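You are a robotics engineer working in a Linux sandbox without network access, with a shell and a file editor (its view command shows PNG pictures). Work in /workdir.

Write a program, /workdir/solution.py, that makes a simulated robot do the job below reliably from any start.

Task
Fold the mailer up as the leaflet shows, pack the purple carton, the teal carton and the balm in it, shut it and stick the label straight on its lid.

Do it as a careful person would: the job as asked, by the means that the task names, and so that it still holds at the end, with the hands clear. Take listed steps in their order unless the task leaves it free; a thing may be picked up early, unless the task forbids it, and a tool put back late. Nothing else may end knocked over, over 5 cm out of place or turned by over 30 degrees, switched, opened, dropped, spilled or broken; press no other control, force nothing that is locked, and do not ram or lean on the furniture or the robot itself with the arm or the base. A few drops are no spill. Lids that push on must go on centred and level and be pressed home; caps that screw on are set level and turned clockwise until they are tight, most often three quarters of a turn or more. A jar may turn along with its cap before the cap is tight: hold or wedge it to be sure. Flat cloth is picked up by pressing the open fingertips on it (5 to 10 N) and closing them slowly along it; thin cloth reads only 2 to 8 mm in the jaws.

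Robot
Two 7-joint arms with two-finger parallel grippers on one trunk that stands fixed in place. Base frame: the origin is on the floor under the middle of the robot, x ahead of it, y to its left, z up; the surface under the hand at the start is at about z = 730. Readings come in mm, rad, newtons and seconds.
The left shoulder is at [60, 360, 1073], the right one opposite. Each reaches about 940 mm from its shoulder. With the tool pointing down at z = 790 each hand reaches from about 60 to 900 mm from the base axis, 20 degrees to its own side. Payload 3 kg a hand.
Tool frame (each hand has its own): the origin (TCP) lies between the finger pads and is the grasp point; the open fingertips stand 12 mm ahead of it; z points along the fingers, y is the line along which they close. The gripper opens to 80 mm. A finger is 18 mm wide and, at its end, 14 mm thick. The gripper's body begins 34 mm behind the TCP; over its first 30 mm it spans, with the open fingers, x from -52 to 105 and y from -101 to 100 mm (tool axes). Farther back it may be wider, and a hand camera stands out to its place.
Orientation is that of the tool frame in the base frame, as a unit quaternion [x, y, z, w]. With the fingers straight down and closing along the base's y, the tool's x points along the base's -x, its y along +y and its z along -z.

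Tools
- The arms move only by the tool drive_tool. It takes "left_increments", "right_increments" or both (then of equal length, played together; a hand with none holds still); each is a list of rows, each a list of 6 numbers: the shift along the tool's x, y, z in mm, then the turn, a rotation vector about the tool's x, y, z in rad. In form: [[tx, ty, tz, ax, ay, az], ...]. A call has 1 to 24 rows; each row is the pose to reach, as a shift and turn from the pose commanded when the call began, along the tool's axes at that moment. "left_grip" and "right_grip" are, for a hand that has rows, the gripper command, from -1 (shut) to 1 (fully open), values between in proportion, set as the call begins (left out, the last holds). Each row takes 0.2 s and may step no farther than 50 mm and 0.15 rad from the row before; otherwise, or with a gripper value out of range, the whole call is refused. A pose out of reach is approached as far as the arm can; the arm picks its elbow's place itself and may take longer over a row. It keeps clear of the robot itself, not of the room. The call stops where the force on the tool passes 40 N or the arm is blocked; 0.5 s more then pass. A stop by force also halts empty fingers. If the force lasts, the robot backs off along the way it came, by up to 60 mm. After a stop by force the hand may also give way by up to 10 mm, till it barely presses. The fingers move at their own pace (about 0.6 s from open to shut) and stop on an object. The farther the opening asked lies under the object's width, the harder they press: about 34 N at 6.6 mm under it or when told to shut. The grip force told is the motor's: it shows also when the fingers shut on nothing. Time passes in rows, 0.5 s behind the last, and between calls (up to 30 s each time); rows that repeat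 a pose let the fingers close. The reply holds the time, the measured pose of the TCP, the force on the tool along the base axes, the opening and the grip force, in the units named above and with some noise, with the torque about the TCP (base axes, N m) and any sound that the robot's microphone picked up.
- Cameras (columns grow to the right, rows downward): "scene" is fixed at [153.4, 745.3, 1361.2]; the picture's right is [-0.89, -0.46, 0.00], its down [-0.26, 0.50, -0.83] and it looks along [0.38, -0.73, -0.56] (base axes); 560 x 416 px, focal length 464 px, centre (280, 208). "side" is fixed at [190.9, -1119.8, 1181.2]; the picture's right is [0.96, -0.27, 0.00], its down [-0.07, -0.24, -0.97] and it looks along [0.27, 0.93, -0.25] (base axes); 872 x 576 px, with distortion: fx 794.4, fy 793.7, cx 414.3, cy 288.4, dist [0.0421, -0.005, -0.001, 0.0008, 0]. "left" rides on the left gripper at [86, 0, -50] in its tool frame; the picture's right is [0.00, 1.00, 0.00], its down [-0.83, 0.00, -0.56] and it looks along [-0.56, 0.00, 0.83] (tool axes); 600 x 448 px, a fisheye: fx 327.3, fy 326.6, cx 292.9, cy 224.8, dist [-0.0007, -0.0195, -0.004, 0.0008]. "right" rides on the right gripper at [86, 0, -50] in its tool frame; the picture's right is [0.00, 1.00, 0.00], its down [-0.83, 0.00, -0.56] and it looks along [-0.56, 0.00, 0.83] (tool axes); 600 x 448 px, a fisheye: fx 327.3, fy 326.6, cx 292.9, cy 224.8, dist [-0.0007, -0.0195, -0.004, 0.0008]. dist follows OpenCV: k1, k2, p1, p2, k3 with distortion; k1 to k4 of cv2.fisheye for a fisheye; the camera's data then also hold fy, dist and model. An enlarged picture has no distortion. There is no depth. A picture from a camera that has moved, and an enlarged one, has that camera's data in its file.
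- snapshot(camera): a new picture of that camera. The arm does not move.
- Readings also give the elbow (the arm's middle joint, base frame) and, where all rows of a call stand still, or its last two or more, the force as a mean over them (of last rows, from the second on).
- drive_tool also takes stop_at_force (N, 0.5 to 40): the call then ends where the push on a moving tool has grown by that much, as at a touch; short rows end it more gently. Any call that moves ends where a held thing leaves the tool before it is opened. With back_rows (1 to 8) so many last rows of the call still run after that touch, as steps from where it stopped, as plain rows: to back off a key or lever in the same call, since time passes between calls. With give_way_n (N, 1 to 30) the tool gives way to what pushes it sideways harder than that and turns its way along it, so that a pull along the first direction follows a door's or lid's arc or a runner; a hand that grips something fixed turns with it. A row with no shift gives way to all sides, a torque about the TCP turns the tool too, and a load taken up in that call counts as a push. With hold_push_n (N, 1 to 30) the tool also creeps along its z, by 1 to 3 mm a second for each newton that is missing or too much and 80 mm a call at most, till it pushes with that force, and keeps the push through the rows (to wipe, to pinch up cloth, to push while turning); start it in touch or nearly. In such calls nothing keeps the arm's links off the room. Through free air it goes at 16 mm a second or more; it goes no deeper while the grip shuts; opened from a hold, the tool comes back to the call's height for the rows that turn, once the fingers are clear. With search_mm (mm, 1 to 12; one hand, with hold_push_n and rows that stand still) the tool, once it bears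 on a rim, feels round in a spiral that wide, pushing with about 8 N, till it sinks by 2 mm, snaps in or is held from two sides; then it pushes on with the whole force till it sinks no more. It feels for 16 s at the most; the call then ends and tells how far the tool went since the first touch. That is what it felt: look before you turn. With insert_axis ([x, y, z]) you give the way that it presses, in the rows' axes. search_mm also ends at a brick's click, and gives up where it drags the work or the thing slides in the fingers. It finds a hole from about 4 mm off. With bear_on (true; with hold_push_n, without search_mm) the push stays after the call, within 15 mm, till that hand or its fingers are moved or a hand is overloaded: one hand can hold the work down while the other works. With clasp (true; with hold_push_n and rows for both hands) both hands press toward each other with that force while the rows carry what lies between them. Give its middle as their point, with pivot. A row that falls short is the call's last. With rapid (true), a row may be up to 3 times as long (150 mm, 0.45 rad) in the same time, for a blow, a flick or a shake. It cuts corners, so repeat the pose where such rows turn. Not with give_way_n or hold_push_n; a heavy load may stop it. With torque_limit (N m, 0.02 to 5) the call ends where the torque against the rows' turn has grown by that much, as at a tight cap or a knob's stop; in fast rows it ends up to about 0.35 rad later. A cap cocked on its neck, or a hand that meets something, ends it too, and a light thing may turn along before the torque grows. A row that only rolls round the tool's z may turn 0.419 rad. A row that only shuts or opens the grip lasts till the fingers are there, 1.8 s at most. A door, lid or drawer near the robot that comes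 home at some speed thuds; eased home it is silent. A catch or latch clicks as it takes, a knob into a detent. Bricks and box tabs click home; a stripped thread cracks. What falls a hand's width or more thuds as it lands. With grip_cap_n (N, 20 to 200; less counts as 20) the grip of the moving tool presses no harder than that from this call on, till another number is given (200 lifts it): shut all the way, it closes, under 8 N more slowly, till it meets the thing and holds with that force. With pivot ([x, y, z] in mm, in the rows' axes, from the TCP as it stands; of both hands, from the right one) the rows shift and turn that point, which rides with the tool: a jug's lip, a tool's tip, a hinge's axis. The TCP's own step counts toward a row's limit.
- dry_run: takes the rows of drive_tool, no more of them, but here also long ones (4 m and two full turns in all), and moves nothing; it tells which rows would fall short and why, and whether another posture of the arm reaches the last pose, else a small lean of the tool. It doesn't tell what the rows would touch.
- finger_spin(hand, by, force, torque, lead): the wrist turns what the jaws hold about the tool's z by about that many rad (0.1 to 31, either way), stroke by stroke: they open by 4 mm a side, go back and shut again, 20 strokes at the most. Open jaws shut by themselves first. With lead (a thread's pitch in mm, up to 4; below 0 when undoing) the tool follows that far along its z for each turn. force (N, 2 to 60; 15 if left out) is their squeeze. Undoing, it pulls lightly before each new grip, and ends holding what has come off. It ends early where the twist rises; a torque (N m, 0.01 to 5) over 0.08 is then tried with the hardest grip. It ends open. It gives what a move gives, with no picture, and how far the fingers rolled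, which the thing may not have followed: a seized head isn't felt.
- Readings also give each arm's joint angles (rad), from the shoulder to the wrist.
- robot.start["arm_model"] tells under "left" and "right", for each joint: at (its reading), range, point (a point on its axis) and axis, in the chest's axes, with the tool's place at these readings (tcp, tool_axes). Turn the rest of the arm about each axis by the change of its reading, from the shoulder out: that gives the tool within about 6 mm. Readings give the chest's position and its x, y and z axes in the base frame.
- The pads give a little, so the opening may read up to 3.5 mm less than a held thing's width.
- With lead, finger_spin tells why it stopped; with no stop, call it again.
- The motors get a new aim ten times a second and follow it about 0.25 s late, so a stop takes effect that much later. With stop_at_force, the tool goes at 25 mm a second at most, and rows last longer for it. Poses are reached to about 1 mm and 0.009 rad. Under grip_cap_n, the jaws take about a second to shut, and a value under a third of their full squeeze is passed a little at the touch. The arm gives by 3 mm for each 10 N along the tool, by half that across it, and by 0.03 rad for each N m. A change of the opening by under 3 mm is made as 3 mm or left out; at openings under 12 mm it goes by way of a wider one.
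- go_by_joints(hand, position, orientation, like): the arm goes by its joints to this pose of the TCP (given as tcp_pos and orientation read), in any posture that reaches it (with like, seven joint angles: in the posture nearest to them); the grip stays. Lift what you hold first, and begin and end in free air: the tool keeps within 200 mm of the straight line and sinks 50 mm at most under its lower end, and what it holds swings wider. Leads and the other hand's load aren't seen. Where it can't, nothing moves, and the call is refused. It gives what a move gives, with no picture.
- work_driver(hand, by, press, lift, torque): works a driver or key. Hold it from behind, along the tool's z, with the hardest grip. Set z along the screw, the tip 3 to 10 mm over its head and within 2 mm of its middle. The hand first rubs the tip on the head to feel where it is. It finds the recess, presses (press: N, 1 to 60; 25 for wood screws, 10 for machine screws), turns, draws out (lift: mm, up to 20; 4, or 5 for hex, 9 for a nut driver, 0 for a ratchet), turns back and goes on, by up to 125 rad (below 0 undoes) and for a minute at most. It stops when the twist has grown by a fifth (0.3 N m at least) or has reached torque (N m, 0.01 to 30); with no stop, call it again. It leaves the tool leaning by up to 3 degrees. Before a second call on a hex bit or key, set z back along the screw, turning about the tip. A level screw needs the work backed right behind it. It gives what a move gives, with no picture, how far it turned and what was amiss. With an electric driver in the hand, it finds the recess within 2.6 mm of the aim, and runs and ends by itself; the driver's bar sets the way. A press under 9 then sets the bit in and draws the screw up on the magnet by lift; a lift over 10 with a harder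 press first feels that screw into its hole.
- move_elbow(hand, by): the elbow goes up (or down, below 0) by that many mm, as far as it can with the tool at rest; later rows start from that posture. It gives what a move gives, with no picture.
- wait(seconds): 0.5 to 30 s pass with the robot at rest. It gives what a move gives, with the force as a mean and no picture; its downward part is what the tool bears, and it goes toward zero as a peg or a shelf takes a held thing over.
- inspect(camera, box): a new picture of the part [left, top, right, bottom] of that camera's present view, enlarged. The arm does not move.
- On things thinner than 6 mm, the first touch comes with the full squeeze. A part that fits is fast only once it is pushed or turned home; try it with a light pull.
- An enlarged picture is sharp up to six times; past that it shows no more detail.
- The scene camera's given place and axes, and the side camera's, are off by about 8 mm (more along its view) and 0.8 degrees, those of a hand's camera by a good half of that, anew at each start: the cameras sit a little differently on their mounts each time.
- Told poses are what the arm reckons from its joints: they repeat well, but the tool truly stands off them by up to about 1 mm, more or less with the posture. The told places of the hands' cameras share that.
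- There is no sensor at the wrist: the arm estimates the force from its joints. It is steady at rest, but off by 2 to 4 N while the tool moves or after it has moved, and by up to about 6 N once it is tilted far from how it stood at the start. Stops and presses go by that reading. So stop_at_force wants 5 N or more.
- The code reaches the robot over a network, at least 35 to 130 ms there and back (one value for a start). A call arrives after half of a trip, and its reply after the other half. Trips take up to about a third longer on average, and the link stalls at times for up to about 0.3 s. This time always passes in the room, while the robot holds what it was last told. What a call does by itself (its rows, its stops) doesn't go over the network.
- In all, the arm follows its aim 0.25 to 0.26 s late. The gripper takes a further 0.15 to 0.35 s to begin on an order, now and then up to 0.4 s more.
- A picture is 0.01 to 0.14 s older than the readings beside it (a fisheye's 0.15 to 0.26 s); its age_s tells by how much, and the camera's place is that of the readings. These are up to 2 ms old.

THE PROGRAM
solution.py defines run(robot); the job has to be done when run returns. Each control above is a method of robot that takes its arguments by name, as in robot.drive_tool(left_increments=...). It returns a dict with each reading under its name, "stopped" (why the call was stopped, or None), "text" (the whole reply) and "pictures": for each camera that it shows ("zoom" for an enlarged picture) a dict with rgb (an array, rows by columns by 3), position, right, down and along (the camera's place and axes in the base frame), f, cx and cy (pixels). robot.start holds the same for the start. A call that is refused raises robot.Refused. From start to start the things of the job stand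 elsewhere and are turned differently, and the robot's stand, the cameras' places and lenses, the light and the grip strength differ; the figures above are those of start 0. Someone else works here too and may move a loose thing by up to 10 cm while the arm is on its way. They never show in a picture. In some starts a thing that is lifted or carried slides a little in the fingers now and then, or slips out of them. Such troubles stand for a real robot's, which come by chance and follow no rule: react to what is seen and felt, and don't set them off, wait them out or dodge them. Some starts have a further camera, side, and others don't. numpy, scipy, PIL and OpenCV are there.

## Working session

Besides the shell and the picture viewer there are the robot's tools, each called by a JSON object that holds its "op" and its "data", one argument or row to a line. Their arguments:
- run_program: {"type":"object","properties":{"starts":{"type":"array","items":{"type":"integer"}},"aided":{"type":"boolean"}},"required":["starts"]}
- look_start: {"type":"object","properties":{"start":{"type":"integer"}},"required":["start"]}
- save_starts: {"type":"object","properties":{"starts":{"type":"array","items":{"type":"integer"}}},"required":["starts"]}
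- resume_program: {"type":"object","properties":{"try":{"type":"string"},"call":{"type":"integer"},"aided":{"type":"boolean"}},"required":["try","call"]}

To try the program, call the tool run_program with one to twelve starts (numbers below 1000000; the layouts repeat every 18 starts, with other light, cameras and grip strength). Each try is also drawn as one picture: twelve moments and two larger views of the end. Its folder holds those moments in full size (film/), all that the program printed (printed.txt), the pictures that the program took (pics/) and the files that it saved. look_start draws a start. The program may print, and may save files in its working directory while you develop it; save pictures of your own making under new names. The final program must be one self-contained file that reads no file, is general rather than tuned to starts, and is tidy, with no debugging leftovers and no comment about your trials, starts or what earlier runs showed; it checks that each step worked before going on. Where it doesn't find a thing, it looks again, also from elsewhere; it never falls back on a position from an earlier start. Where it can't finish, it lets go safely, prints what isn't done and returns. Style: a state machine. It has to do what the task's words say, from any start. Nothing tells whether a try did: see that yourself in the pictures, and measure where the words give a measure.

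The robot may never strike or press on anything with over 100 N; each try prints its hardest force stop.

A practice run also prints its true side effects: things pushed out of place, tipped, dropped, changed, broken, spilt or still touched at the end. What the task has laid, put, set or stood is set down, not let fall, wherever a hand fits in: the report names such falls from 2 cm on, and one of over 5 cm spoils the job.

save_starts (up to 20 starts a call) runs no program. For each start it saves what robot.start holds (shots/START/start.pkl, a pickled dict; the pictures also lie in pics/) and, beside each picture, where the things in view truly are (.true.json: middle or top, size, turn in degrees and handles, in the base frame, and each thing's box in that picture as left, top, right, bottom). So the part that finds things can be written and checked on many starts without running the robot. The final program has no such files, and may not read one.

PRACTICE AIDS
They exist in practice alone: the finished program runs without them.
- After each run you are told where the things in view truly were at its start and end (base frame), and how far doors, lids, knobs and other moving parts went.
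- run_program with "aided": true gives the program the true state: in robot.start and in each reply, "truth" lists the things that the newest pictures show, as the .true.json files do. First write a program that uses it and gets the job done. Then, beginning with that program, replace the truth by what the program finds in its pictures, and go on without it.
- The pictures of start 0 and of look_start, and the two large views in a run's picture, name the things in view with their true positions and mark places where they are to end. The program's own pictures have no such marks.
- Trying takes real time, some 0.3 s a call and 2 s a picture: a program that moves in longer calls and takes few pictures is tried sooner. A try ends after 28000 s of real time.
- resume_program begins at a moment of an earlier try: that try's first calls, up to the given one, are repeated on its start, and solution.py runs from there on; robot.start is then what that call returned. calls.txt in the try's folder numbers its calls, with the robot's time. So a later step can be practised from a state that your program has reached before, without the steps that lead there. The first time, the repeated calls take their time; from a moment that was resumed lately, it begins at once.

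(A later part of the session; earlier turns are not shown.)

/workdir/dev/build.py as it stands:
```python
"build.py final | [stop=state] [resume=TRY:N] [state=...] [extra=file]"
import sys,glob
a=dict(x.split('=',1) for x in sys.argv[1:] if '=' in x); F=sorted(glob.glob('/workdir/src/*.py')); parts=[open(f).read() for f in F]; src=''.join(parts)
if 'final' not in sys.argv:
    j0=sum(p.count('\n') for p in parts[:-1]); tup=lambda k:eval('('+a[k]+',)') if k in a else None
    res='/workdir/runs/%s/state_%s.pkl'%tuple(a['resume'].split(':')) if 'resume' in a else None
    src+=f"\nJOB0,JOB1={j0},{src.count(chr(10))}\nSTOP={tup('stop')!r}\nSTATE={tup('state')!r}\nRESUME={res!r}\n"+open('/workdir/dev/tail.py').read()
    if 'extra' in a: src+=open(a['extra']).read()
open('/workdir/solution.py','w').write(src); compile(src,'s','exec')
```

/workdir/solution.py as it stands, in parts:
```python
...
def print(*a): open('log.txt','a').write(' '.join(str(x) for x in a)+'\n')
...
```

```bash
cd /workdir && cp -r src bak/src_143 && cat src/a_geometry.py src/b_card.py src/f_poses.py
```

```text
"""Folds a cardboard mailer, packs three goods in it, shuts it and labels its lid.

Lengths are in mm and angles in degrees. The mailer's frame lies on the table under the middle
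of its base: u points from the front wall to the lid, v to the left and z up.
"""
import math
import re
from collections import Counter
from itertools import product

import cv2
import numpy as np
from scipy.spatial.transform import Rotation

# ---------------------------------------------------------------------------------- geometry

TABLE = 730.0
LEFT, RIGHT = 1, -1
HAND = {LEFT: "left", RIGHT: "right"}
TIP = np.array([0.0, 0.0, 12.0])  # middle of the fingertips in the tool frame
FINGER = 13.2  # thickness of a fingertip
inv = np.linalg.inv


def sin(a):
    return math.sin(math.radians(a))


def cos(a):
    return math.cos(math.radians(a))


def wrap(a):
    return (a + 180) % 360 - 180


def heading(a):
    return np.array([cos(a), sin(a)])


def bearing(way):
    return math.degrees(math.atan2(way[1], way[0]))


def unit(vector):
    return vector / np.linalg.norm(vector)


def spin(axis, a):
    """Rotation matrix of a degrees about a unit axis."""
    return cv2.Rodrigues(math.radians(a) * np.array(axis, float))[0]


def frame(place=(0, 0, 0), turn=None):
    pose = np.eye(4)
    pose[:3, 3] = place
    if turn is not None:
        pose[:3, :3] = turn
    return pose


def on_table(x, y, yaw, z=TABLE):
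    return frame([x, y, z], spin((0, 0, 1), yaw))


def put(turn, point, place):
    """The pose with this orientation that has its own `point` at `place`."""
    return frame(np.asarray(place, float) - turn @ np.asarray(point, float), turn)


def about(axis, point, a):
    return put(spin(axis, a), point, point)


def up(pose, z):
    return frame([0, 0, z]) @ pose


def drawn_back(pose, distance):
    return pose @ frame([0, 0, -distance])


def downward(yaw, lean_u=0.0, lean_v=0.0):
    """Fingers down; at yaw 0 they close along v. The wrist leans toward +u and +v."""
    return spin((0, 1, 0), lean_u) @ spin((1, 0, 0), -lean_v) @ spin((0, 0, 1), yaw) @ np.diag([-1.0, 1, -1])


def twist(pose):
    """The yaw of a hand, within the range that the wrists can turn through."""
    return (math.degrees(math.atan2(-pose[0, 1], pose[1, 1])) + 135) % 360 - 135


def moved(pose, points):
    return np.asarray(points, float) @ pose[:3, :3].T + pose[:3, 3]


def rotvec(turn):
    return Rotation.from_matrix(turn).as_rotvec()


def apart(a, b):
    """Distance and angle (rad) between two poses."""
    return np.linalg.norm(a[:3, 3] - b[:3, 3]), np.linalg.norm(rotvec(a[:3, :3].T @ b[:3, :3]))


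def between(a, b, t):
    turn = cv2.Rodrigues(rotvec(a[:3, :3].T @ b[:3, :3]) * t)[0]
    return frame(a[:3, 3] + (b[:3, 3] - a[:3, 3]) * t, a[:3, :3] @ turn)


def rectangle(u0, u1, v0, v1):
    return [(u0, v0), (u1, v0), (u1, v1), (u0, v1)]


def along_outline(polygon, step):
    """Points along a polygon's sides, and the outward normal at each."""
    polygon = np.array(polygon, float)
    if cv2.contourArea(polygon.astype(np.float32), oriented=True) < 0:
        polygon = polygon[::-1]
    points, normals = [], []
    for a, b in zip(polygon, np.roll(polygon, -1, 0)):
        length = np.linalg.norm(b - a)
        n = max(1, round(length / step))
        points += [a + (b - a) * (i + 0.5) / n for i in range(n)]
        normals += [np.array([b[1] - a[1], a[0] - b[0]]) / length] * n
    return np.array(points), np.array(normals)


def inside_outline(polygon, step, margin=0.0):
    """A grid of points that lie at least `margin` inside a polygon."""
    polygon = np.array(polygon, np.float32)
    low, high = polygon.min(0), polygon.max(0)
    axes = [np.linspace(a, b, 2 * max(1, round((b - a) / step)) + 1)[1::2] for a, b in zip(low, high)]
    return np.array([(u, v) for u in axes[0] for v in axes[1]
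                     if cv2.pointPolygonTest(polygon, (float(u), float(v)), True) >= margin]).reshape(-1, 2)


def at_height(points, z):
    return np.column_stack([points, np.full(len(points), float(z))])


# ------------------------------------------------------------------------- the mailer's model

CARD = 3.0  # thickness of the board
HALF_DEPTH, HALF_WIDTH = 61.5, 98.4  # the base's hinges
EAR_HINGE, WING_HINGE, LID_HINGE, TUCK_HINGE = 95.0, 87.0, 124.0, 244.0
FRONT, BACK = -1, 1
WALL = {FRONT: "front", BACK: "back"}


class Panel:
    """A stiff piece of the blank, drawn flat, with the crease that joins it to its parent."""

    def __init__(self, parent, hinge, axis, outline):
        self.parent, self.outline = parent, outline
        self.hinge, self.axis = np.array([*hinge, CARD / 2]), np.array([*axis, 0.0])
        self.rim, self.outward = along_outline(outline, 7)
        self.face = inside_outline(outline, 16, 3)


def cut_panels():
    notch = [(-124, 11), (-116.5, 7.5), (-113.5, 0), (-116.5, -7.5), (-124, -11)]
    tuck_side = [(244, 82.5), (278, 82), (287, 80), (294, 74.5), (298.5, 67.5), (300.5, 59)]
    ear = [(64, 95), (122, 95), (119.5, 126.5), (106.5, 151.3), (67.5, 151.3), (64, 148)]
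    wing = [(126, 87), (131, 101), (142, 115), (158, 129), (177.5, 140), (219, 140), (236.5, 87)]
    inner = [(59, 168), (56.5, 227.5), (42.5, 227.5), (41.5, 230), (22.5, 230), (21.5, 227.5)]
    panels = {
        "base": Panel(None, (0, 0), (0, 0), rectangle(-HALF_DEPTH, HALF_DEPTH, -HALF_WIDTH, HALF_WIDTH)),
        "front": Panel("base", (-HALF_DEPTH, 0), (0, 1), rectangle(-124, -HALF_DEPTH, -95, 95) + notch),
        "back": Panel("base", (HALF_DEPTH, 0), (0, -1), rectangle(HALF_DEPTH, LID_HINGE, -95, 95)),
        "lid": Panel("back", (LID_HINGE, 0), (0, -1), rectangle(LID_HINGE, TUCK_HINGE, -87, 87)),
        "tuck": Panel("lid", (TUCK_HINGE, 0), (0, -1), tuck_side + [(u, -v) for u, v in tuck_side[::-1]]),
    }
    for s in (LEFT, RIGHT):
        def flap(parent, hinge, outline):
            return Panel(parent, (0, s * hinge), (s, 0), [(u, s * v) for u, v in outline])

        for end in (FRONT, BACK):
            panels["ear", s, end] = flap(WALL[end], EAR_HINGE, [(end * u, v) for u, v in ear])
        panels["wing", s] = flap("lid", WING_HINGE, wing)
        panels["outer", s] = flap("base", HALF_WIDTH, rectangle(-63, 63, HALF_WIDTH, 161))
        panels["top", s] = flap(("outer", s), 161, rectangle(-60, 60, 161, 168))
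        panels["inner", s] = flap(("top", s), 168, inner + [(-u, v) for u, v in inner[::-1]])
    return panels


PANELS = cut_panels()


def lineage(name):
    """A panel and those it hangs on, without the base."""
    return [] if name == "base" else [name] + lineage(PANELS[name].parent)


class Mailer:
    """Where the mailer lies and how far each crease is folded."""

    def __init__(self, x, y, yaw, angles=None):
        self.place = np.array([x, y, yaw], float)
        self.angles = {name: 0.0 for name in PANELS if name != "base"} | (angles or {})

    def copy(self, place=None, angles=None):
        return Mailer(*(self.place if place is None else place), self.angles | (angles or {}))

    @property
    def pose(self):
        return on_table(*self.place)

    def frames(self):
        frames = {"base": self.pose}
        for name, panel in PANELS.items():
            if panel.parent:
                frames[name] = frames[panel.parent] @ about(panel.axis, panel.hinge, self.angles[name])
        return frames


# ---------------------------------------------------------------- poses in the mailer's frame

LID_AXIS = np.array([63.0, 64.0])  # (u, z) of the lid's crease once the box stands
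LID_TOP, LID_DEPTH = 64.0, TUCK_HINGE - LID_HINGE
GRASP_DEPTH = 11.0  # how far the fingertips reach down the sides of the goods
WING_LANE = 73.0  # beyond this |v| the goods are in the way of the lid's wings
OPEN_BOX = [(-66, 66, 102, 67), (60, 245, 91, 140)]
FEEDER_AND_LABEL = [(-24, 100, 63, LABEL_HEIGHT + 2), (-50, 0, 35, LABEL_HEIGHT + 4)]
LABEL_BERTH = (0.0, -19.0)
BESIDE_LID = put(downward(105), TIP, [120, -210, 215])


def wall_frame(end, angle):
    """Carries what is planned on an upright front or back wall to that wall at an angle."""
    return about((0, end, 0), (end * HALF_DEPTH, 0, CARD / 2), 90 - angle)


def front_pinch(s, v, angle, lean=0.0, z=36.0):
    return wall_frame(FRONT, angle) @ put(downward(-90 * s, 0, s * lean), TIP, [-HALF_DEPTH, v, z])


def lid_frame(back, slope):
    """Carries the flat lid to where it is with the back wall at an angle and itself at a slope."""
    wall = about((0, -1, 0), (HALF_DEPTH, 0, CARD / 2), back)
    return wall @ about((0, -1, 0), (LID_HINGE, 0, CARD / 2), slope - back)


def side_point(outer, fold, distance):
    """(|v|, z) on the outside of the inner side wall, with the double crease folded by `fold`."""
    return ((HALF_WIDTH, CARD / 2) + 62.6 * heading(outer) + 7 * heading(outer + fold / 2)
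            + distance * heading(outer + fold) + CARD / 2 * heading(outer + fold - 90))


def side_finger(s, outer, fold, distance, gap, lean, with_back=False):
    """The hand astride a side wall, with the tip of its inner finger, or that tip's back, on the inner wall."""
    v, z = side_point(outer, fold, distance)
    return put(downward(0, 0, s * lean), [0, -s * (gap / 2 + FINGER * with_back), 12], [0, s * v, z])


def side_stages(outer, fold):
    """From a side flap's angles on, the start, the stages that stand it up and those that double it.

    A stage is a list of arguments for `side_finger`. A flap that is bent already is stood up by the outer finger.
    """
    doubling = [[(89, *p)] * 2 for p in ((120, 40, 50, 12), (135, 41, 41, 9), (150, 41, 33, 6), (165, 40, 23, 2))]
    if fold > 25:
        caught = max(outer, np.interp(fold, [45, 100], [87, 48]))
        lean = min(45, 100 - caught)
        rising = [[(caught, 105, 36, 64, lean)], [(caught, 105, 36, 48, lean)] * 2, [(88, 105, 36, 48, 12)]]
        return (outer - 8, fold - 8, 48, 64, lean, True), rising, doubling
    rising = [[(*p, True) for p in ((39, 0, 50, 0, 0), (55, 2, 50, 0, 4), (70, 6, 51, 0, 8), (85, 12, 52, 0, 12))],
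              [(87, a, 52, 64, 15, True) for a in (30, 45, 60)]]
    bending = [(87, 78, 39, 64, 15), (87, 92, 39, 64, 15), (88, 105, 39, 64, 15)]
    return (min(30, outer - 6), 0, 64, 0, 0, True), rising, [bending, *doubling]


def lid_way(opening):
    """(u, z) direction of the lid, opened by this angle."""
    return np.array([-cos(opening), sin(opening)])


def on_lid(opening, back_from_tuck):
    """(u, z) on the outside of the lid."""
    return LID_AXIS + (LID_DEPTH - back_from_tuck) * lid_way(opening) + CARD / 2 * lid_way(opening + 90)


def on_tuck(opening, fold, distance, outside=CARD / 2):
    """(u, z) on the tuck flap."""
    crease = LID_AXIS + LID_DEPTH * lid_way(opening)
    return crease + distance * lid_way(opening - fold) + outside * lid_way(opening - fold + 90)


def lid_finger(point, v, offset, lean=0.0):
    """The left hand, closing along u, with the tip of a finger `offset` from its middle at (u, z)."""
    return put(downward(-90, lean), [0, offset, 12], [point[0], v, point[1]])


def label_pinch(place, slant):
    """Fingers that lean back from a label's end. They turn and shift to the left by `slant` degrees and mm."""
    return put(downward(-90, -45) @ spin((0, 1, 0), -slant), TIP, np.add(place, (0, slant, 0)))


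def touching(turn, place, width=0):
    """The pose that has the lowest edge or corner of the fingertips at a place.

    Both fingers pressed flat on the board would chatter, so a hand that presses it leans on one of them.
    """
    corners = np.array([(x, y * (width / 2 + FINGER), 12) for x in (-9, 9) for y in (-1, 1)])
    heights = corners @ turn[2]
    return put(turn, corners[heights < heights.min() + 0.1].mean(0), place)


def across(good, turn=0, lean=0, tilt=0, offset=0):
    """A pose that has one of the goods between the fingers, with the hand turned, leaning and off its middle."""
    axes = downward((good.place[2] + 60) % 180 - 60 + turn) @ spin((0, 1, 0), lean) @ spin((1, 0, 0), tilt)
    return put(axes, TIP, [*good.place[:2] + offset * heading(good.place[2]), good.top - GRASP_DEPTH])


def way_clear(pose, blocks):
    """How far a hand has to go to the right, or else up, to be clear of blocks (u0, u1, half width, height)."""
    u, v, z = moved(pose, np.vstack([box_edges(box, 22) for box in hand_boxes(42) + CAMERA_AND_WRIST])).T
    depths = [np.column_stack([v + half, top - z])[(u0 < u) & (u < u1) & (np.abs(v) < half) & (z < top)]
              for u0, u1, half, top in blocks]
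    return np.vstack(depths).max(0, initial=0)


def grasps(good, box, feeder):
    """Grasps of one of the goods, the best first, each with how far the box has to give way to the left."""
    ranked = []
    for turn, lean, tilt, offset in product((0, 180), (0, 14, 28), (0, 14, -14), (0, 18, -18)):
        grasp = across(good, turn, lean, tilt, offset)
        overlap, rise = way_clear(inv(box) @ grasp, OPEN_BOX)[0], way_clear(inv(feeder) @ grasp, FEEDER_AND_LABEL)[1]
        awkward = turn / 60 + lean / 7 + abs(tilt) / 1.5 + abs(offset) / 12
        ranked.append((awkward + 5 * (overlap > 0) + overlap / 15 + 5 * rise, grasp, overlap))
    return [way[1:] for way in sorted(ranked, key=lambda way: way[0]) if way[2] < 130 and twist(way[1]) > -70]


def sweep_of(crease, low, high, step=10):
    return [{crease: float(angle)} for angle in np.arange(low, high + 1, step)]


def back_shapes():
    """What the back wall and the lid may look like: the lid is level or droops."""
    return [{"back": a, "lid": -droop - a} for a in range(0, 91, 9) for droop in (0, 10, 18) if 4 * droop <= a]


def side_shapes(s):
    """What a side wall may look like: flat, leaning, half rolled or locked."""
    shapes = [(outer, 0, 0) for outer in range(0, 81, 10)]
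    shapes += [(outer, 0.75 * fold, 0.25 * fold) for outer in (38, 50, 65, 80) for fold in range(20, 121, 20)]
    shapes.append((90, 85, 95))
    return [dict(zip((("outer", s), ("top", s), ("inner", s)), shape)) for shape in shapes]
```

```bash
cd /workdir && sed -n 1,271p src/c_vision.py; sed -n 339,481p src/c_vision.py
```

```text
# ------------------------------------------------------------------------------------- seeing

BOARD, MAT = 0.165, -0.135  # their chroma, (R - G) / (R + G), in white light
PINK, GREEN = 0.065, -0.05  # the limits that tell them from the rest
MAGENTA = 0.21  # against the mat, overexposed pink has this much more red and blue than green, and white has less
TRAY, PILE = 6.0, 31.0  # heights of the tray that the goods stand on, and of the goods on it
LABEL, LABEL_HEIGHT = (90.0, 60.0), 75.0
FREE_END = 36.0  # so much of the label stands out over the feeder's edge
ON_FEEDER, ON_LID = 0.4, 0.125  # the least steps of colour at the label's edges
FEEDER = rectangle(-50, 100, -62, 62)  # in the label's frame, whose x runs from the free end inward
CAMERA_AND_WRIST = [(-52, 105, -22, 22, -85, -42), (-50, 50, -50, 50, -290, -100)]


def hand_boxes(width):
    """Boxes (x0, x1, y0, y1, z0, z1) in the tool frame that make up a hand."""
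    boxes = [(-21, 21, -98, 98, -46, -34), (-31, 31, -102, 102, -100, -46)]
    for s in (1, -1):
        for half, thick, z0, z1 in ((9, FINGER, -5.5, 12), (10.5, 18, -14, -5.5), (10.5, 25, -34, -14)):
            boxes.append((-half, half, *sorted((s * width / 2, s * (width / 2 + thick))), z0, z1))
    return boxes


def box_edges(box, n=6):
    corners = np.array([(x, y, z) for x in box[:2] for y in box[2:4] for z in box[4:]], float)
    return np.vstack([np.linspace(corners[i], corners[i | bit], n)
                      for i in range(8) for bit in (1, 2, 4) if not i & bit])


def read(image, pixels, outside=0):
    """Bilinear samples of an image at an array of (column, row) pairs."""
    flat = pixels.reshape(-1, 2).astype(np.float32)
    rows = max(1, -(-len(flat) // 4096))
    grid = np.resize(flat, (rows, -(-len(flat) // rows) or 1, 2))
    values = cv2.remap(image, grid, None, cv2.INTER_LINEAR, borderValue=outside)
    return values.reshape(-1, *image.shape[2:])[:len(flat)].reshape(pixels.shape[:-1] + image.shape[2:])


def chroma_of(rgb):
    return (rgb[..., 0] - rgb[..., 1]) / (rgb[..., 0] + rgb[..., 1] + 20)


def red_gain(rgb):
    """The factor on red that takes the colour cast out of a picture of the blank on the mat."""
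    chroma, casts = chroma_of(rgb[::3, ::3]), np.arange(-0.12, 0.12, 0.004)
    board, mat = (np.exp(-((chroma.reshape(-1, 1) - casts - usual) / 0.02) ** 2).sum(0) for usual in (BOARD, MAT))
    return math.exp(-2.2 * casts[(board * mat).argmax()])


class View:
    """One picture of a hand's fisheye camera.

    `mounts` holds each camera's offset on its hand and `gains` its white balance, which its first picture sets.
    """

    def __init__(self, picture, side, hands, mounts, gains):
        self.side, self.mounts = side, mounts
        self.told = frame(picture["position"], np.column_stack([picture[k] for k in ("right", "down", "along")]))
        self.scale = np.array([picture["f"], picture.get("fy", picture["f"])])
        self.centre, self.lens = np.array([picture["cx"], picture["cy"]]), np.array(picture["dist"], float)
        self.rgb = cv2.GaussianBlur(np.asarray(picture["rgb"], np.float32), (0, 0), 0.6)
        if side not in gains:
            gains[side] = red_gain(self.rgb)
        self.clear = self.unhidden(hands)
        red, green, _ = np.moveaxis(self.rgb, 2, 0)
        glaring = red > np.maximum(0.88 * np.percentile(red[self.clear > 0], 99.5), 1.04 * green)
        red *= np.interp(red, [240, 254], [gains[side], max(gains[side], 1.04)])
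        self.redness, self.chroma = red - green, chroma_of(self.rgb)
        mat = self.rgb[(self.chroma < GREEN) & (self.clear > 0)]
        self.tone = np.log((self.rgb + 5) / (np.median(mat if len(mat) > 500 else self.rgb[self.clear > 0], 0) + 5))
        self.chroma[glaring & (self.tone @ (0.5, -1, 0.5) > MAGENTA)] = BOARD

    @property
    def camera(self):
        offset = self.mounts[self.side]
        return self.told @ frame(offset[:3], cv2.Rodrigues(np.radians(offset[3:]))[0])

    def project(self, points):
        local = moved(inv(self.camera), points)
        radius = np.hypot(local[..., 0], local[..., 1]) + 1e-9
        angle = np.minimum(np.arctan2(radius, local[..., 2]), 1.45)
        bent = angle * np.polyval([*self.lens[::-1], 1], angle ** 2)
        return local[..., :2] * (bent / radius)[..., None] * self.scale + self.centre

    def unhidden(self, hands):
        """1 where the picture shows the room, 0 on the hands and outside the lens's circle."""
        rows, columns = np.indices(self.rgb.shape[:2])
        clear = (np.hypot(columns - self.centre[0], rows - self.centre[1]) < self.scale[0] * 0.98).astype(np.float32)
        for side, (pose, width) in hands.items():
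            for box in hand_boxes(width) + (CAMERA_AND_WRIST if side != self.side else []):
                clear *= 1 - self.hull(moved(pose, box_edges(box)))
        return cv2.erode(clear, np.ones((13, 13), np.uint8), borderValue=0)

    def hull(self, points):
        """1 where the picture shows the body that some points span."""
        mask, points = np.zeros(self.rgb.shape[:2], np.float32), points[moved(inv(self.camera), points)[:, 2] > 15]
        if len(points) > 2:
            cv2.fillConvexPoly(mask, cv2.convexHull(self.project(points).astype(np.int32)), 1)
        return mask

    def sees(self, pixels):
        return read(self.clear, pixels) > 0.99

    def draped(self, pose, width):
        """Whether something pink covers a fingertip of the camera's own hand."""
        tips = [[(9, s * (width / 2 + y), z) for y in (3, 7, 11) for z in (-4, 2, 8)] for s in (1, -1)]
        return np.median(read(self.chroma, self.project(moved(pose, tips))), 1).max() > 2 * PINK

    def silhouette(self, mailer):
        mask = np.zeros(self.rgb.shape[:2], np.uint8)
        for name, pose in mailer.frames().items():
            corners = np.array(PANELS[name].outline, float)
            ring = np.linspace(corners, np.roll(corners, -1, 0), 8, endpoint=False, axis=1).reshape(-1, 2)
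            for z in (0, CARD):
                pixels = self.project(moved(pose, at_height(ring, z)))
                cv2.fillPoly(mask, [np.round(pixels * 8).astype(np.int32)], 1, shift=3)
        return mask.astype(np.float32)

    def gradient(self, points, normals):
        """How many pixels each point's image moves along its normal for a mm along x, y and z."""
        here = self.project(points)
        return np.stack([((self.project(points + 0.1 * axis) - here) * normals).sum(1) / 0.1 for axis in np.eye(3)], 1)

    def image_normals(self, points, outward, tangents):
        pixels = self.project(points)
        along = self.project(points + tangents) - pixels
        normals = along[:, ::-1] * (1, -1) / (np.linalg.norm(along, axis=1, keepdims=True) + 1e-9)
        return pixels, normals * np.sign(((self.project(points + outward) - pixels) * normals).sum(1))[:, None]


def steepest_fall(image, pixels, normals, reach, allowed=None):
    """Offset along each normal at which an image falls most steeply, and that fall per pixel."""
    steps = np.arange(-reach - 1, reach + 1.25, 0.5)
    profile = read(image, pixels[:, None] + steps[:, None] * normals[:, None])
    fall = profile[:, :-2] - profile[:, 2:]
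    inner = fall[:, 1:-1]
    peaks = (inner >= fall[:, :-2]) & (inner >= fall[:, 2:])
    steps = steps[2:-2]
    if allowed:
        peaks &= allowed(pixels[:, None] + steps[:, None] * normals[:, None], normals[:, None])
    best = (inner * peaks * (1 - 0.3 * np.abs(steps) / reach)).argmax(1)
    rows = np.arange(len(best))
    a, b, c = (fall[rows, best + k] for k in range(3))
    return steps[best] + np.clip(0.25 * (a - c) / np.minimum(a - 2 * b + c, -1e-6), -0.25, 0.25), b * peaks[rows, best]


def open_rim(view, mailer):
    """The points of the mailer's rim that stand against the room: panels, places, image normals."""
    eye, frames = view.camera[:3, 3], mailer.frames()
    names, points, outward, tangents = [], [], [], []
    for name, panel in PANELS.items():
        pose = frames[name]
        near_face = CARD if (eye - pose[:3, 3]) @ pose[:3, 2] > CARD / 2 else 0.0
        names += [name] * len(panel.rim)
        points.append(moved(pose, at_height(panel.rim, near_face)))
        outward.append(panel.outward @ pose[:3, :2].T)
        tangents.append(np.cross(outward[-1], pose[:3, 2]))
    points = np.vstack(points)
    pixels, normals = view.image_normals(points, np.vstack(outward), np.vstack(tangents))
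    mask = view.silhouette(mailer)
    outside = np.maximum(read(mask, pixels + 4 * normals), read(mask, pixels + 7 * normals))
    index = np.flatnonzero(view.sees(pixels) & (read(mask, pixels - 3 * normals) > 0.9) & (outside < 0.1))
    return [names[i] for i in index], points[index], normals[index]


def rim_matches(view, mailer, reach):
    """The open rim, how far from each point the picture has the board's edge, and whether it has one."""
    names, points, normals = open_rim(view, mailer)

    def board_against_room(at, normal):
        inner, outer = read(view.chroma, at - 3 * normal), read(view.chroma, at + 4 * normal)
        return (inner > PINK) & (outer < np.minimum(PINK, inner - 0.08)) & view.sees(at)

    offset, fall = steepest_fall(view.redness, view.project(points), normals, reach, board_against_room)
    return names, points, normals, offset, fall > 2


class Fit:
    """The mailer fitted to the outlines in some views.

    `slack` gives, for each crease that is fitted too, how far off its guess may be. With
    `calibrate` the cameras' places on their hands are fitted along with it.
    """

    def __init__(self, views, guess, slack=None, calibrate=False, reaches=(14, 10, 7, 5, 3, 3, 2)):
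        self.mailer, self.views, slack = guess.copy(), views, slack or {}
        creases, sides = list(slack), [LEFT, RIGHT] * calibrate
        spread = np.array([15, 15, 6, *slack.values()] + [4, 4, 4, 0.5, 0.5, 0.5] * len(sides), float)
        drift = np.concatenate([np.zeros(3 + len(creases)), *(views[0].mounts[s] for s in sides)])
        for reach in reaches:
            rows, offsets = self.linearise(reach, creases, sides)
            change = np.zeros(len(spread))
            for scale in (reach, reach / 2, reach / 3, reach / 4):
                weights = 0.3 / (1 + ((offsets - rows @ change) / max(scale, 0.7)) ** 2) ** 2 / max(1, reach / 3) ** 2
                normal = rows.T @ (rows * weights[:, None]) + np.diag(spread ** -2)
                change = np.linalg.solve(normal, rows.T @ (weights * offsets) - drift / spread ** 2)
            drift += change
            self.mailer.place += change[:3]
            for name, delta in zip(creases, change[3:]):
                self.mailer.angles[name] += delta
            for s, delta in zip(sides, change[3 + len(creases):].reshape(-1, 6)):
                views[0].mounts[s] += delta
        deviation = np.sqrt(np.diag(inv(normal)))
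        self.doubt = max(deviation[0], deviation[1], 2 * deviation[2])
        self.count()

    def linearise(self, reach, creases, sides):
        frames, rows, offsets = self.mailer.frames(), [], []
        for view in self.views:
            names, points, normals, offset, found = rim_matches(view, self.mailer, reach)
            pull = view.gradient(points, normals)

            def turning(axis, centre):
                return np.radians((np.cross(axis, points - centre) * pull).sum(1))

            columns = [pull[:, 0], pull[:, 1], turning((0, 0, 1), frames["base"][:3, 3])]
            for crease in creases:
                carried = {name for name in PANELS if crease in lineage(name)}
                axis, hinge = frames[crease][:3, :3] @ PANELS[crease].axis, moved(frames[crease], PANELS[crease].hinge)
                columns.append(turning(axis, hinge) * [name in carried for name in names])
            camera = view.camera
            for s in sides:
                own = float(s == view.side)
                columns += [-own * pull @ axis for axis in camera[:3, :3].T]
                columns += [-own * turning(axis, camera[:3, 3]) for axis in camera[:3, :3].T]
            rows.append(np.column_stack(columns)[found])
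            offsets.append(offset[found])
        return np.vstack(rows), np.concatenate(offsets)

    def count(self):
        """For each panel, how many rim points should show and how many do."""
        self.expected, self.matched = dict.fromkeys(PANELS, 0), dict.fromkeys(PANELS, 0)
        for view in self.views:
            names, _, _, _, found = rim_matches(view, self.mailer, 2)
            for name, hit in zip(names, found):
                self.expected[name] += 1
                self.matched[name] += int(hit)
        self.share = sum(self.matched.values()) / max(1, sum(self.expected.values()))


def best_folds(views, mailer, choices, cloth):
    """Takes from each list of possible crease angles the one whose shape best covers the pink beside the cloth."""
    pinks = [np.where(view.chroma > PINK, 1 - view.hull(cloth), -1) * view.clear for view in views]

    def cover(angles):
        surprise = sum(abs(angle - mailer.angles[name]) for name, angle in angles.items())
        shape = mailer.copy(angles=angles)
        return sum((view.silhouette(shape) * pink).sum() for view, pink in zip(views, pinks)) - 2 * surprise

    for choice in choices:
        mailer = mailer.copy(angles=max(choice, key=cover))
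    return mailer


def search_mailer(views, mailer, span=132, turn=40):
    """A rough new place for a mailer that has been moved."""
    shifts = np.array([(x, y, 0) for x in range(-span, span + 1, 11) for y in range(-span, span + 1, 11)])
    best = (-np.inf,)
    for yaw in range(-turn, turn + 1, 5):
        turned, scores = mailer.copy(mailer.place + (0, 0, yaw)), 0
        for view in views:
            _, points, normals = open_rim(view, turned)
            pull = view.gradient(points, normals)[::2]
            outward = 9 * pull / np.linalg.norm(pull, axis=1, keepdims=True)
            pink = np.where(view.chroma > PINK, 1, -1).astype(np.float32) * view.clear
            inner, outer = (read(pink, view.project(points[::2] + k * outward + shifts[:, None])) for k in (-1, 1))
            scores = scores + (inner - outer).sum(1) / max(1, len(pull))
        best = max(best, (scores.max(), *(turned.place + shifts[scores.argmax()])))
    return mailer.copy(best[1:])


def find_blank(views):
    """A rough place of the flat blank, by sliding its shape over the pink seen from above."""
    plan = Plan(100, 1000, -400, 750, 5)
    pink = plan.from_above(views, TABLE + CARD, lambda view: np.where(view.chroma > PINK, 1, -1))
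    shape = [panel.outline for panel in PANELS.values()]
    wider = [np.array(p) + 20 * heading(a) for p in shape for a in range(0, 360, 45)]
    _, place = plan.best_place(pink, [shape, wider], lambda card, both: card - 0.66 * both, range(-180, 180, 4))
    return Mailer(*place)


def fit_rectangle(views, guess, size, z, reach=6, turns=np.arange(-6, 6.5, 1.0), overhang=0.0):
    """Fits a level rectangle, or a block with that top, to colour edges; its first `overhang` mm are left out.

    Gives (x, y, yaw) and the mean step of colour at the edges.
    """
    place, cell = np.array(guess, float), 0.5
    shifts = np.arange(-reach, reach + cell, cell)
    best = (-np.inf, place)
    for yaw in place[2] + turns:
        pose, total, shift = on_table(*place[:2], yaw, z), 0.0, np.zeros(3)
        for axis in (0, 1):
            steps, along = [], 0.45 * size[1 - axis]
            for sign, view in product((1,) if overhang and not axis else (1, -1), views):
                faces_camera = sign * (inv(pose) @ view.camera)[axis, 3] > size[axis] / 2 + 15
                for depth in (0, *size[2:] * bool(faces_camera)):
                    points = np.full((2, len(shifts), 24, 3), -float(depth))
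                    points[..., axis] = (sign * size[axis] / 2 + shifts + [[-1.2], [1.2]])[..., None]
                    points[..., 1 - axis] = np.linspace(overhang * axis - along, along, 24)
                    pixels = view.project(moved(pose, points))
                    if view.sees(pixels).mean() > 0.9:
                        before, after = read(view.tone, pixels)
                        quarters = (before - after).reshape(len(shifts), 4, -1, 3).mean(2)
                        step = np.linalg.norm(quarters, axis=2).min(1)
                        steps.append(np.log(np.interp(step, [0, 1.16, 3], [0.04, 1.2, 1.5])))
            scores = np.mean(steps or [-np.inf], 0) - 0.3 * (shifts / 14) ** 2
            shift[axis] = shifts[scores.argmax()]
            total += scores.max() / 2
        if total > best[0]:
            best = (total, np.array([*moved(pose, shift)[:2], yaw]))
    return best[1], math.exp(best[0])


class Good:
    """One of the things to pack: its size, its place across the box and its colour's likeness."""

    def __init__(self, name, size, berth, likeness):
        self.name, self.size, self.berth, self.likeness = name, size, berth, likeness
        self.place, self.top, self.lifted = None, None, False
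        self.floors = ()  # the heights of what it may lie on
        self.offset = 0.0  # how far off its middle it is held

    def hue(self, view):
        red, green, blue = np.moveaxis(view.tone, 2, 0)
        return np.clip(self.likeness(red - green, blue - green), 0, 1)

    def outline(self, margin=0):
        u, v = np.array(self.size[:2]) / 2 + margin
        return rectangle(-u, u, -v, v)

    def find(self, view, plan, mailer):
        """Looks for a block of its colour and size beside the mailer; tells whether there is one."""
        top, pattern = TABLE + TRAY + self.size[2], [[self.outline()], [self.outline(12)]]
        colour = plan.from_above([view], top, self.hue)
        colour *= 1 - plan.paint([moved(mailer.pose, at_height(rectangle(-70, 70, -100, 100), 0))])

        def sample(image, points):
            return read(image, view.project(moved(on_table(*self.place, top), at_height(points, 0))))

        for _ in range(3):
            _, self.place = plan.best_place(colour, pattern, np.subtract, range(-90, 90, 6))
            colour[np.linalg.norm(plan.points - self.place[:2], axis=2) < 40] = 0
            on_mat = np.mean(sample(view.chroma, along_outline(self.outline(6), 5)[0]) < GREEN) > 0.55
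            self.top, self.floors = top, (0, PILE) if self.lifted else (0,) if on_mat else (TRAY,)
            self.shows(view, 14)
            if self.shows(view, 4) and sample(self.hue(view), inside_outline(self.outline(), 3)).mean() > 0.3:
                return True
        return False

    def shows(self, view, reach):
        """Whether its edges show within reach of its place, which they correct."""
        eye, fits = view.camera[:3, 3], []
        for floor in self.floors:
            top = TABLE + floor + self.size[2]
            guess = eye[:2] + (self.place[:2] - eye[:2]) * (eye[2] - top) / (eye[2] - self.top)
            place, contrast = fit_rectangle([view], [*guess, self.place[2]], self.size, top, reach)
            fits.append((contrast * (0.85 if floor == PILE else 1), top, place))
        contrast, self.top, self.place = max(fits)
        return contrast > 0.25

    def patch_in(self, view, mailer):
        """The points (u, v) within the box at which its top shows, or None if too little of it does."""
        plan = Plan(-58, 59, -88, 89, 2)
        colour = read(self.hue(view), view.project(moved(mailer.pose, plan.level(CARD + self.size[2])))) > 0.4
        _, parts = cv2.connectedComponents(colour.astype(np.uint8), connectivity=4)
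        patch = plan.points[colour & (parts == np.bincount(parts.ravel(), colour.ravel()).argmax())]
        return patch if len(patch) * plan.cell ** 2 > 0.3 * np.prod(self.size[:2]) else None


def make_goods():
    """The goods in packing order. Colours are logs of red / green and blue / green, against the mat's."""
    return [
        Good("purple carton", (74, 27, 27), -48, lambda r, b: np.minimum(r - 0.15, 1.5 * b - 0.5 * r - 0.05) / 0.25),
        Good("teal carton", (74, 27, 27), 0, lambda r, b: np.minimum.reduce(
            [(0.2 - r) / 0.12, (b - 0.02) / 0.04, (0.3 - b) / 0.1])),
        Good("balm", (70, 26, 22), 48, lambda r, b: np.minimum((r - 0.1) / 0.15, (-b - 0.5 * r - 0.02) / 0.35)),
    ]


def find_label(views, plan):
    """(x, y, yaw) of the white label on its dark feeder, or None."""
    z = TABLE + LABEL_HEIGHT
    light = plan.from_above(views, z, lambda view: np.clip(view.tone[..., 1] - 0.1, -0.6, 0.7))
    parts = [[rectangle(-42, 42, -27, 27)], [rectangle(-5, 45, 34, 54)], [rectangle(-5, 45, -54, -34)],
             [rectangle(49, 90, -50, 50)]]
    for _ in range(4):
        _, rough = plan.best_place(light, parts, lambda paper, *dark: paper - np.maximum.reduce(dark),
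                                   range(-180, 180, 6))
        place, contrast = fit_rectangle(views, rough, LABEL, z, 9, np.arange(-10, 10.5), FREE_END)
        if contrast > ON_FEEDER:
            return fit_rectangle(views, place, LABEL, z, 3, np.arange(-2, 2.1, 0.25), FREE_END)[0]
        light[np.linalg.norm(plan.points - rough[:2], axis=2) < 50] = 0
    return None


def find_table_edge(views):
    """x of the table's front edge: the fall from light to dark just before the mat begins."""
    plan = Plan(160, 700, -100, 450, 2)
    green, _ = plan.tally(views, TABLE, lambda view: (view.chroma < GREEN) & (view.tone.mean(2) > -0.7))
    solid = cv2.erode((green > 1.5).astype(np.uint8), np.ones((9, 9), np.uint8), borderValue=0)
    columns = np.flatnonzero(solid.any(0))
    if len(columns) < 30:
        return None
    mat = np.percentile(plan.points[solid.argmax(0)[columns], 0, 0], 20) - 8
    points = np.array([(mat - 16, y, TABLE) for y in range(-100, 450, 10)])
    edges = []
    for view in views:
        if view.camera[0, 3] > mat:
            pixels, normals = view.image_normals(points, np.array([-1, 0, 0]), np.array([0, 1, 0]))
            offset, fall = steepest_fall(view.rgb.mean(2), pixels, normals, 10)
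            found = (fall > 8) & view.sees(pixels) & (np.abs(read(view.chroma, pixels)) < 0.12)
            edges += list((points[:, 0] + offset / view.gradient(points, normals)[:, 0])[found])
    return float(np.median(edges)) if len(edges) > 8 else None
```

```bash
cd /workdir && python dev/build.py final && python -m py_compile solution.py && wc -l solution.py && awk 'length>120' solution.py | wc -l && grep -n "pickle\|open(\|truth\|harness" solution.py; cp solution.py bak/solution_144.py; python -c "
import importlib.util
s=importlib.util.spec_from_file_location('s','solution.py'); m=importlib.util.module_from_spec(s); s.loader.exec_module(m); print(m.run)"
```

```text
2078 solution.py
0
<function run at 0x7fbad61804a0>
```

{"op": "run_program", "data": {
  "starts": [294,295,296,297,298,299,300,301,302,303,304,305]
}}

```text
start 294: the program ran to its end; ended at 838 s after 506 calls; force stops 0; side effects: none; picture: runs/144_start294/film.png
truly, at the start (base frame, mm): mailer middle [425.0, 130.0, 731.0], turned -95.0 degrees; purple carton middle [619.0, -205.0, 749.0], turned -165.0 degrees; mailer inside top [429.0, 130.0, 733.0], turned -95.0 degrees; teal carton middle [607.0, -150.0, 749.0], turned -168.0 degrees; balm middle [594.0, -95.0, 747.0], turned -171.0 degrees; label middle [328.0, -184.0, 805.0], turned -98.0 degrees; mailer left lid wing middle [619.0, 225.0, 731.0], turned to 0.0 degrees (shut 90.0, open 0.0); mailer lid middle [609.0, 115.0, 731.0], turned to -0.0 degrees (shut 90.0, open 0.0); mailer tuck flap middle [696.0, 108.0, 731.0], turned to -0.0 degrees (shut 90.0, open 0.0); mailer left back ear middle [526.0, 245.0, 731.0], turned to 0.0 degrees (shut 90.0, open 0.0); leaflet middle [842.0, 83.0,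 863.0], turned -85.0 degrees; mailer back wall middle [518.0, 123.0, 731.0], turned to -0.0 degrees (shut 90.0, open 0.0); swatch stick middle [558.0, -368.0, 748.0], turned 90.0 degrees; swatch stick middle [524.0, -368.0, 748.0], turned 89.0 degrees; swatch stick middle [591.0, -368.0, 748.0], turned 91.0 degrees; swatch stick middle [629.0, -368.0, 748.0], turned 89.0 degrees
truly, at the end (base frame, mm): mailer middle [437.0, 114.0, 731.0], turned -91.0 degrees; purple carton middle [438.0, 66.0, 746.0], turned 180.0 degrees; mailer inside top [441.0, 114.0, 733.0], turned -91.0 degrees; teal carton middle [438.0, 114.0, 746.0], turned 180.0 degrees; balm middle [437.0, 163.0, 744.0], turned 180.0 degrees; label middle [439.0, 99.0, 794.0], turned -91.0 degrees; mailer left wall top middle [438.0, 210.0, 795.0], turned to 81.9 degrees (shut 90.0, open 0.0); mailer right wall top middle [436.0, 19.0, 795.0], turned to 85.6 degrees (shut 90.0, open 0.0); mailer left lid wing middle [439.0, 201.0, 769.0], turned to 89.7 degrees (shut 90.0, open 0.0); mailer left outer wall middle [438.0, 213.0, 763.0], turned to 89.6 degrees (shut 90.0, open 0.0); mailer left back ear middle [472.0, 209.0, 761.0], turned to 89.6 degrees (shut 90.0, open 0.0); mailer right back ear middle [470.0, 19.0, 761.0], turned to 89.6 degrees (shut 90.0, open 0.0); mailer right outer wall middle [436.0, 16.0, 763.0], turned to 89.6 degrees (shut 90.0, open 0.0); mailer right lid wing middle [437.0, 30.0, 769.0], turned to 95.3 degrees (shut 90.0, open 0.0); mailer left inner wall middle [438.0, 206.0, 764.0], turned to 97.4 degrees (shut 90.0, open 0.0); mailer right inner wall middle [436.0, 23.0, 764.0], turned to 93.7 degrees (shut 90.0, open 0.0)
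truly, parts that move: mailer left lid wing turns from 90 (shut) to 0 (open) degrees: 0 at the start, 0 to 170.3 on the way, 89.7 at the end; mailer lid turns from 90 (shut) to 0 (open) degrees: -0 at the start, -140 to 91.5 on the way, 91.5 at the end; mailer tuck flap turns from 90 (shut) to 0 (open) degrees: -0 at the start, -0 to 126.1 on the way, 88.1 at the end; mailer left back ear turns from 90 (shut) to 0 (open) degrees: 0 at the start, -7.8 to 139.7 on the way, 89.6 at the end; mailer back wall turns from 90 (shut) to 0 (open) degrees: -0 at the start, -0 to 138.6 on the way, 90.7 at the end; mailer right inner wall turns from 90 (shut) to 0 (open) degrees: 0 at the start, 0 to 110.1 on the way, 93.7 at the end; mailer left outer wall turns from 90 (shut) to 0 (open) degrees: 0 at the start, -0.7 to 90.4 on the way, 89.6 at the end; mailer left wall top turns from 90 (shut) to 0 (open) degrees: 0 at the start, -0.2 to 98.6 on the way, 81.9 at the end

start 295: the program ran to its end; ended at 802 s after 496 calls; force stops 0; side effects: none; picture: runs/144_start295/film.png
truly, at the start (base frame, mm): mailer middle [431.0, 128.0, 731.0], turned -104.0 degrees; purple carton middle [702.0, -55.0, 749.0], turned -11.0 degrees; mailer inside top [435.0, 127.0, 733.0], turned -104.0 degrees; teal carton middle [689.0, -111.0, 749.0], turned -13.0 degrees; balm middle [677.0, -165.0, 747.0], turned -16.0 degrees; label middle [449.0, -166.0, 805.0], turned -117.0 degrees; label feeder middle [483.0, -183.0, 767.0], turned -117.0 degrees; swatch stick middle [574.0, -368.0, 748.0], turned 89.0 degrees; mailer left back ear middle [550.0, 224.0, 731.0], turned to 0.0 degrees (shut 90.0, open 0.0); swatch stick middle [608.0, -368.0, 748.0],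 turned 90.0 degrees; mailer left lid wing middle [638.0, 189.0, 731.0], turned to 0.0 degrees (shut 90.0, open 0.0); swatch stick middle [642.0, -368.0, 748.0], turned 91.0 degrees; mailer back wall middle [521.0, 105.0, 731.0], turned to -0.0 degrees (shut 90.0, open 0.0); mailer left outer wall middle [463.0, 254.0, 731.0], turned to 0.0 degrees (shut 90.0, open 0.0); mailer lid middle [610.0, 82.0, 731.0], turned to 0.0 degrees (shut 90.0, open 0.0); mailer left wall top middle [471.0, 287.0, 731.0], turned to 0.0 degrees (shut 90.0, open 0.0)
truly, at the end (base frame, mm): mailer middle [456.0, 131.0, 731.0], turned -90.0 degrees; purple carton middle [460.0, 79.0, 746.0], turned 0.0 degrees; mailer inside top [460.0, 131.0, 733.0], turned -90.0 degrees; teal carton middle [458.0, 129.0, 746.0], turned 0.0 degrees; balm middle [457.0, 177.0, 744.0], turned 0.0 degrees; label middle [457.0, 114.0, 794.0], turned -91.0 degrees; mailer left wall top middle [457.0, 226.0, 795.0], turned to 81.3 degrees (shut 90.0, open 0.0); mailer right wall top middle [455.0, 35.0, 795.0], turned to 80.9 degrees (shut 90.0, open 0.0); label feeder middle [483.0, -183.0, 767.0], turned -117.0 degrees; mailer left lid wing middle [458.0, 218.0, 769.0], turned to 89.7 degrees (shut 90.0, open 0.0); mailer left outer wall middle [457.0, 229.0, 763.0], turned to 89.6 degrees (shut 90.0, open 0.0); mailer left back ear middle [491.0, 225.0, 761.0], turned to 89.6 degrees (shut 90.0, open 0.0); mailer right back ear middle [489.0, 35.0, 761.0], turned to 89.6 degrees (shut 90.0, open 0.0); mailer right outer wall middle [455.0, 32.0, 763.0], turned to 89.6 degrees (shut 90.0, open 0.0); mailer left inner wall middle [457.0, 222.0, 765.0], turned to 98.0 degrees (shut 90.0, open 0.0); mailer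 right lid wing middle [456.0, 46.0, 769.0], turned to 95.5 degrees (shut 90.0, open 0.0)
truly, parts that move: mailer left back ear turns from 90 (shut) to 0 (open) degrees: 0 at the start, -7.2 to 139.6 on the way, 89.6 at the end; mailer left lid wing turns from 90 (shut) to 0 (open) degrees: 0 at the start, 0 to 172 on the way, 89.7 at the end; mailer back wall turns from 90 (shut) to 0 (open) degrees: -0 at the start, -0 to 138.3 on the way, 90.7 at the end; mailer left outer wall turns from 90 (shut) to 0 (open) degrees: 0 at the start, -0.8 to 90.4 on the way, 89.6 at the end; mailer lid turns from 90 (shut) to 0 (open) degrees: 0 at the start, -140 to 91.5 on the way, 91.5 at the end; mailer left wall top turns from 90 (shut) to 0 (open) degrees: 0 at the start, -0.2 to 98.7 on the way, 81.3 at the end; mailer left front ear turns from 90 (shut) to 0 (open) degrees: -0 at the start, -11.6 to 137 on the way, 89.5 at the end; mailer right inner wall turns from 90 (shut) to 0 (open) degrees: 0 at the start, 0 to 110.2 on the way, 98.4 at the end

start 296: the program ran to its end; ended at 823 s after 504 calls; force stops 0; side effects: none; picture: runs/144_start296/film.png
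truly, at the start (base frame, mm): mailer middle [404.0, 192.0, 731.0], turned -79.0 degrees; purple carton middle [751.0, -213.0, 749.0], turned -114.0 degrees; mailer inside top [408.0, 193.0, 733.0], turned -79.0 degrees; teal carton middle [699.0, -188.0, 749.0], turned -116.0 degrees; balm middle [649.0, -164.0, 747.0], turned -119.0 degrees; label middle [370.0, -193.0, 805.0], turned -63.0 degrees; goods board middle [699.0, -188.0, 733.0], turned -116.0 degrees; swatch stick middle [608.0, -368.0, 748.0], turned 90.0 degrees; swatch stick middle [574.0, -368.0, 748.0], turned 89.0 degrees; swatch stick middle [641.0, -368.0, 748.0], turned 91.0 degrees; swatch stick middle [679.0, -368.0, 748.0], turned 89.0 degrees; label feeder middle [404.0, -175.0, 767.0], turned -63.0 degrees; swatch stick middle [713.0, -368.0, 748.0], turned 90.0 degrees; stick rest middle [660.0, -370.0, 737.0], turned -90.0 degrees; swatch stick middle [746.0, -368.0, 748.0], turned 91.0 degrees; mailer back wall middle [496.0, 209.0, 731.0], turned to -0.0 degrees (shut 90.0, open 0.0)
truly, at the end (base frame, mm): mailer middle [448.0, 112.0, 731.0], turned -91.0 degrees; purple carton middle [449.0, 64.0, 746.0], turned 179.0 degrees; mailer inside top [452.0, 111.0, 733.0], turned -91.0 degrees; teal carton middle [449.0, 111.0, 746.0], turned 179.0 degrees; balm middle [449.0, 161.0, 744.0], turned 179.0 degrees; label middle [450.0, 95.0, 794.0], turned -91.0 degrees; mailer left wall top middle [450.0, 207.0, 795.0], turned to 81.9 degrees (shut 90.0, open 0.0); mailer right wall top middle [446.0, 16.0, 795.0], turned to 81.2 degrees (shut 90.0, open 0.0); label feeder middle [404.0, -175.0, 767.0], turned -63.0 degrees; mailer left lid wing middle [450.0, 199.0, 769.0],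 turned to 90.0 degrees (shut 90.0, open 0.0); mailer left outer wall middle [450.0, 210.0, 763.0], turned to 89.6 degrees (shut 90.0, open 0.0); mailer right back ear middle [480.0, 16.0, 761.0], turned to 89.6 degrees (shut 90.0, open 0.0); mailer right outer wall middle [446.0, 13.0, 763.0], turned to 89.6 degrees (shut 90.0, open 0.0); mailer left back ear middle [483.0, 206.0, 761.0], turned to 89.6 degrees (shut 90.0, open 0.0); mailer right lid wing middle [447.0, 27.0, 769.0], turned to 95.7 degrees (shut 90.0, open 0.0); mailer left inner wall middle [450.0, 203.0, 764.0], turned to 97.4 degrees (shut 90.0, open 0.0)
truly, parts that move: mailer back wall turns from 90 (shut) to 0 (open) degrees: -0 at the start, -0 to 138.8 on the way, 90.7 at the end; mailer left outer wall turns from 90 (shut) to 0 (open) degrees: 0 at the start, -2 to 90.4 on the way, 89.6 at the end; mailer left wall top turns from 90 (shut) to 0 (open) degrees: 0 at the start, -0.2 to 98.8 on the way, 81.9 at the end; mailer left back ear turns from 90 (shut) to 0 (open) degrees: 0 at the start, -8.3 to 139.8 on the way, 89.6 at the end; mailer right inner wall turns from 90 (shut) to 0 (open) degrees: 0 at the start, 0 to 107.5 on the way, 98 at the end; mailer left front ear turns from 90 (shut) to 0 (open) degrees: -0 at the start, -11.5 to 138.7 on the way, 89.5 at the end; mailer left inner wall turns from 90 (shut) to 0 (open) degrees: 0 at the start, 0 to 103.1 on the way, 97.4 at the end; mailer right wall top turns from 90 (shut) to 0 (open) degrees: 0 at the start, -0.2 to 98.6 on the way, 81.2 at the end

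start 297: the program ran to its end; ended at 917 s after 569 calls; force stops 0; side effects: none; picture: runs/144_start297/film.png
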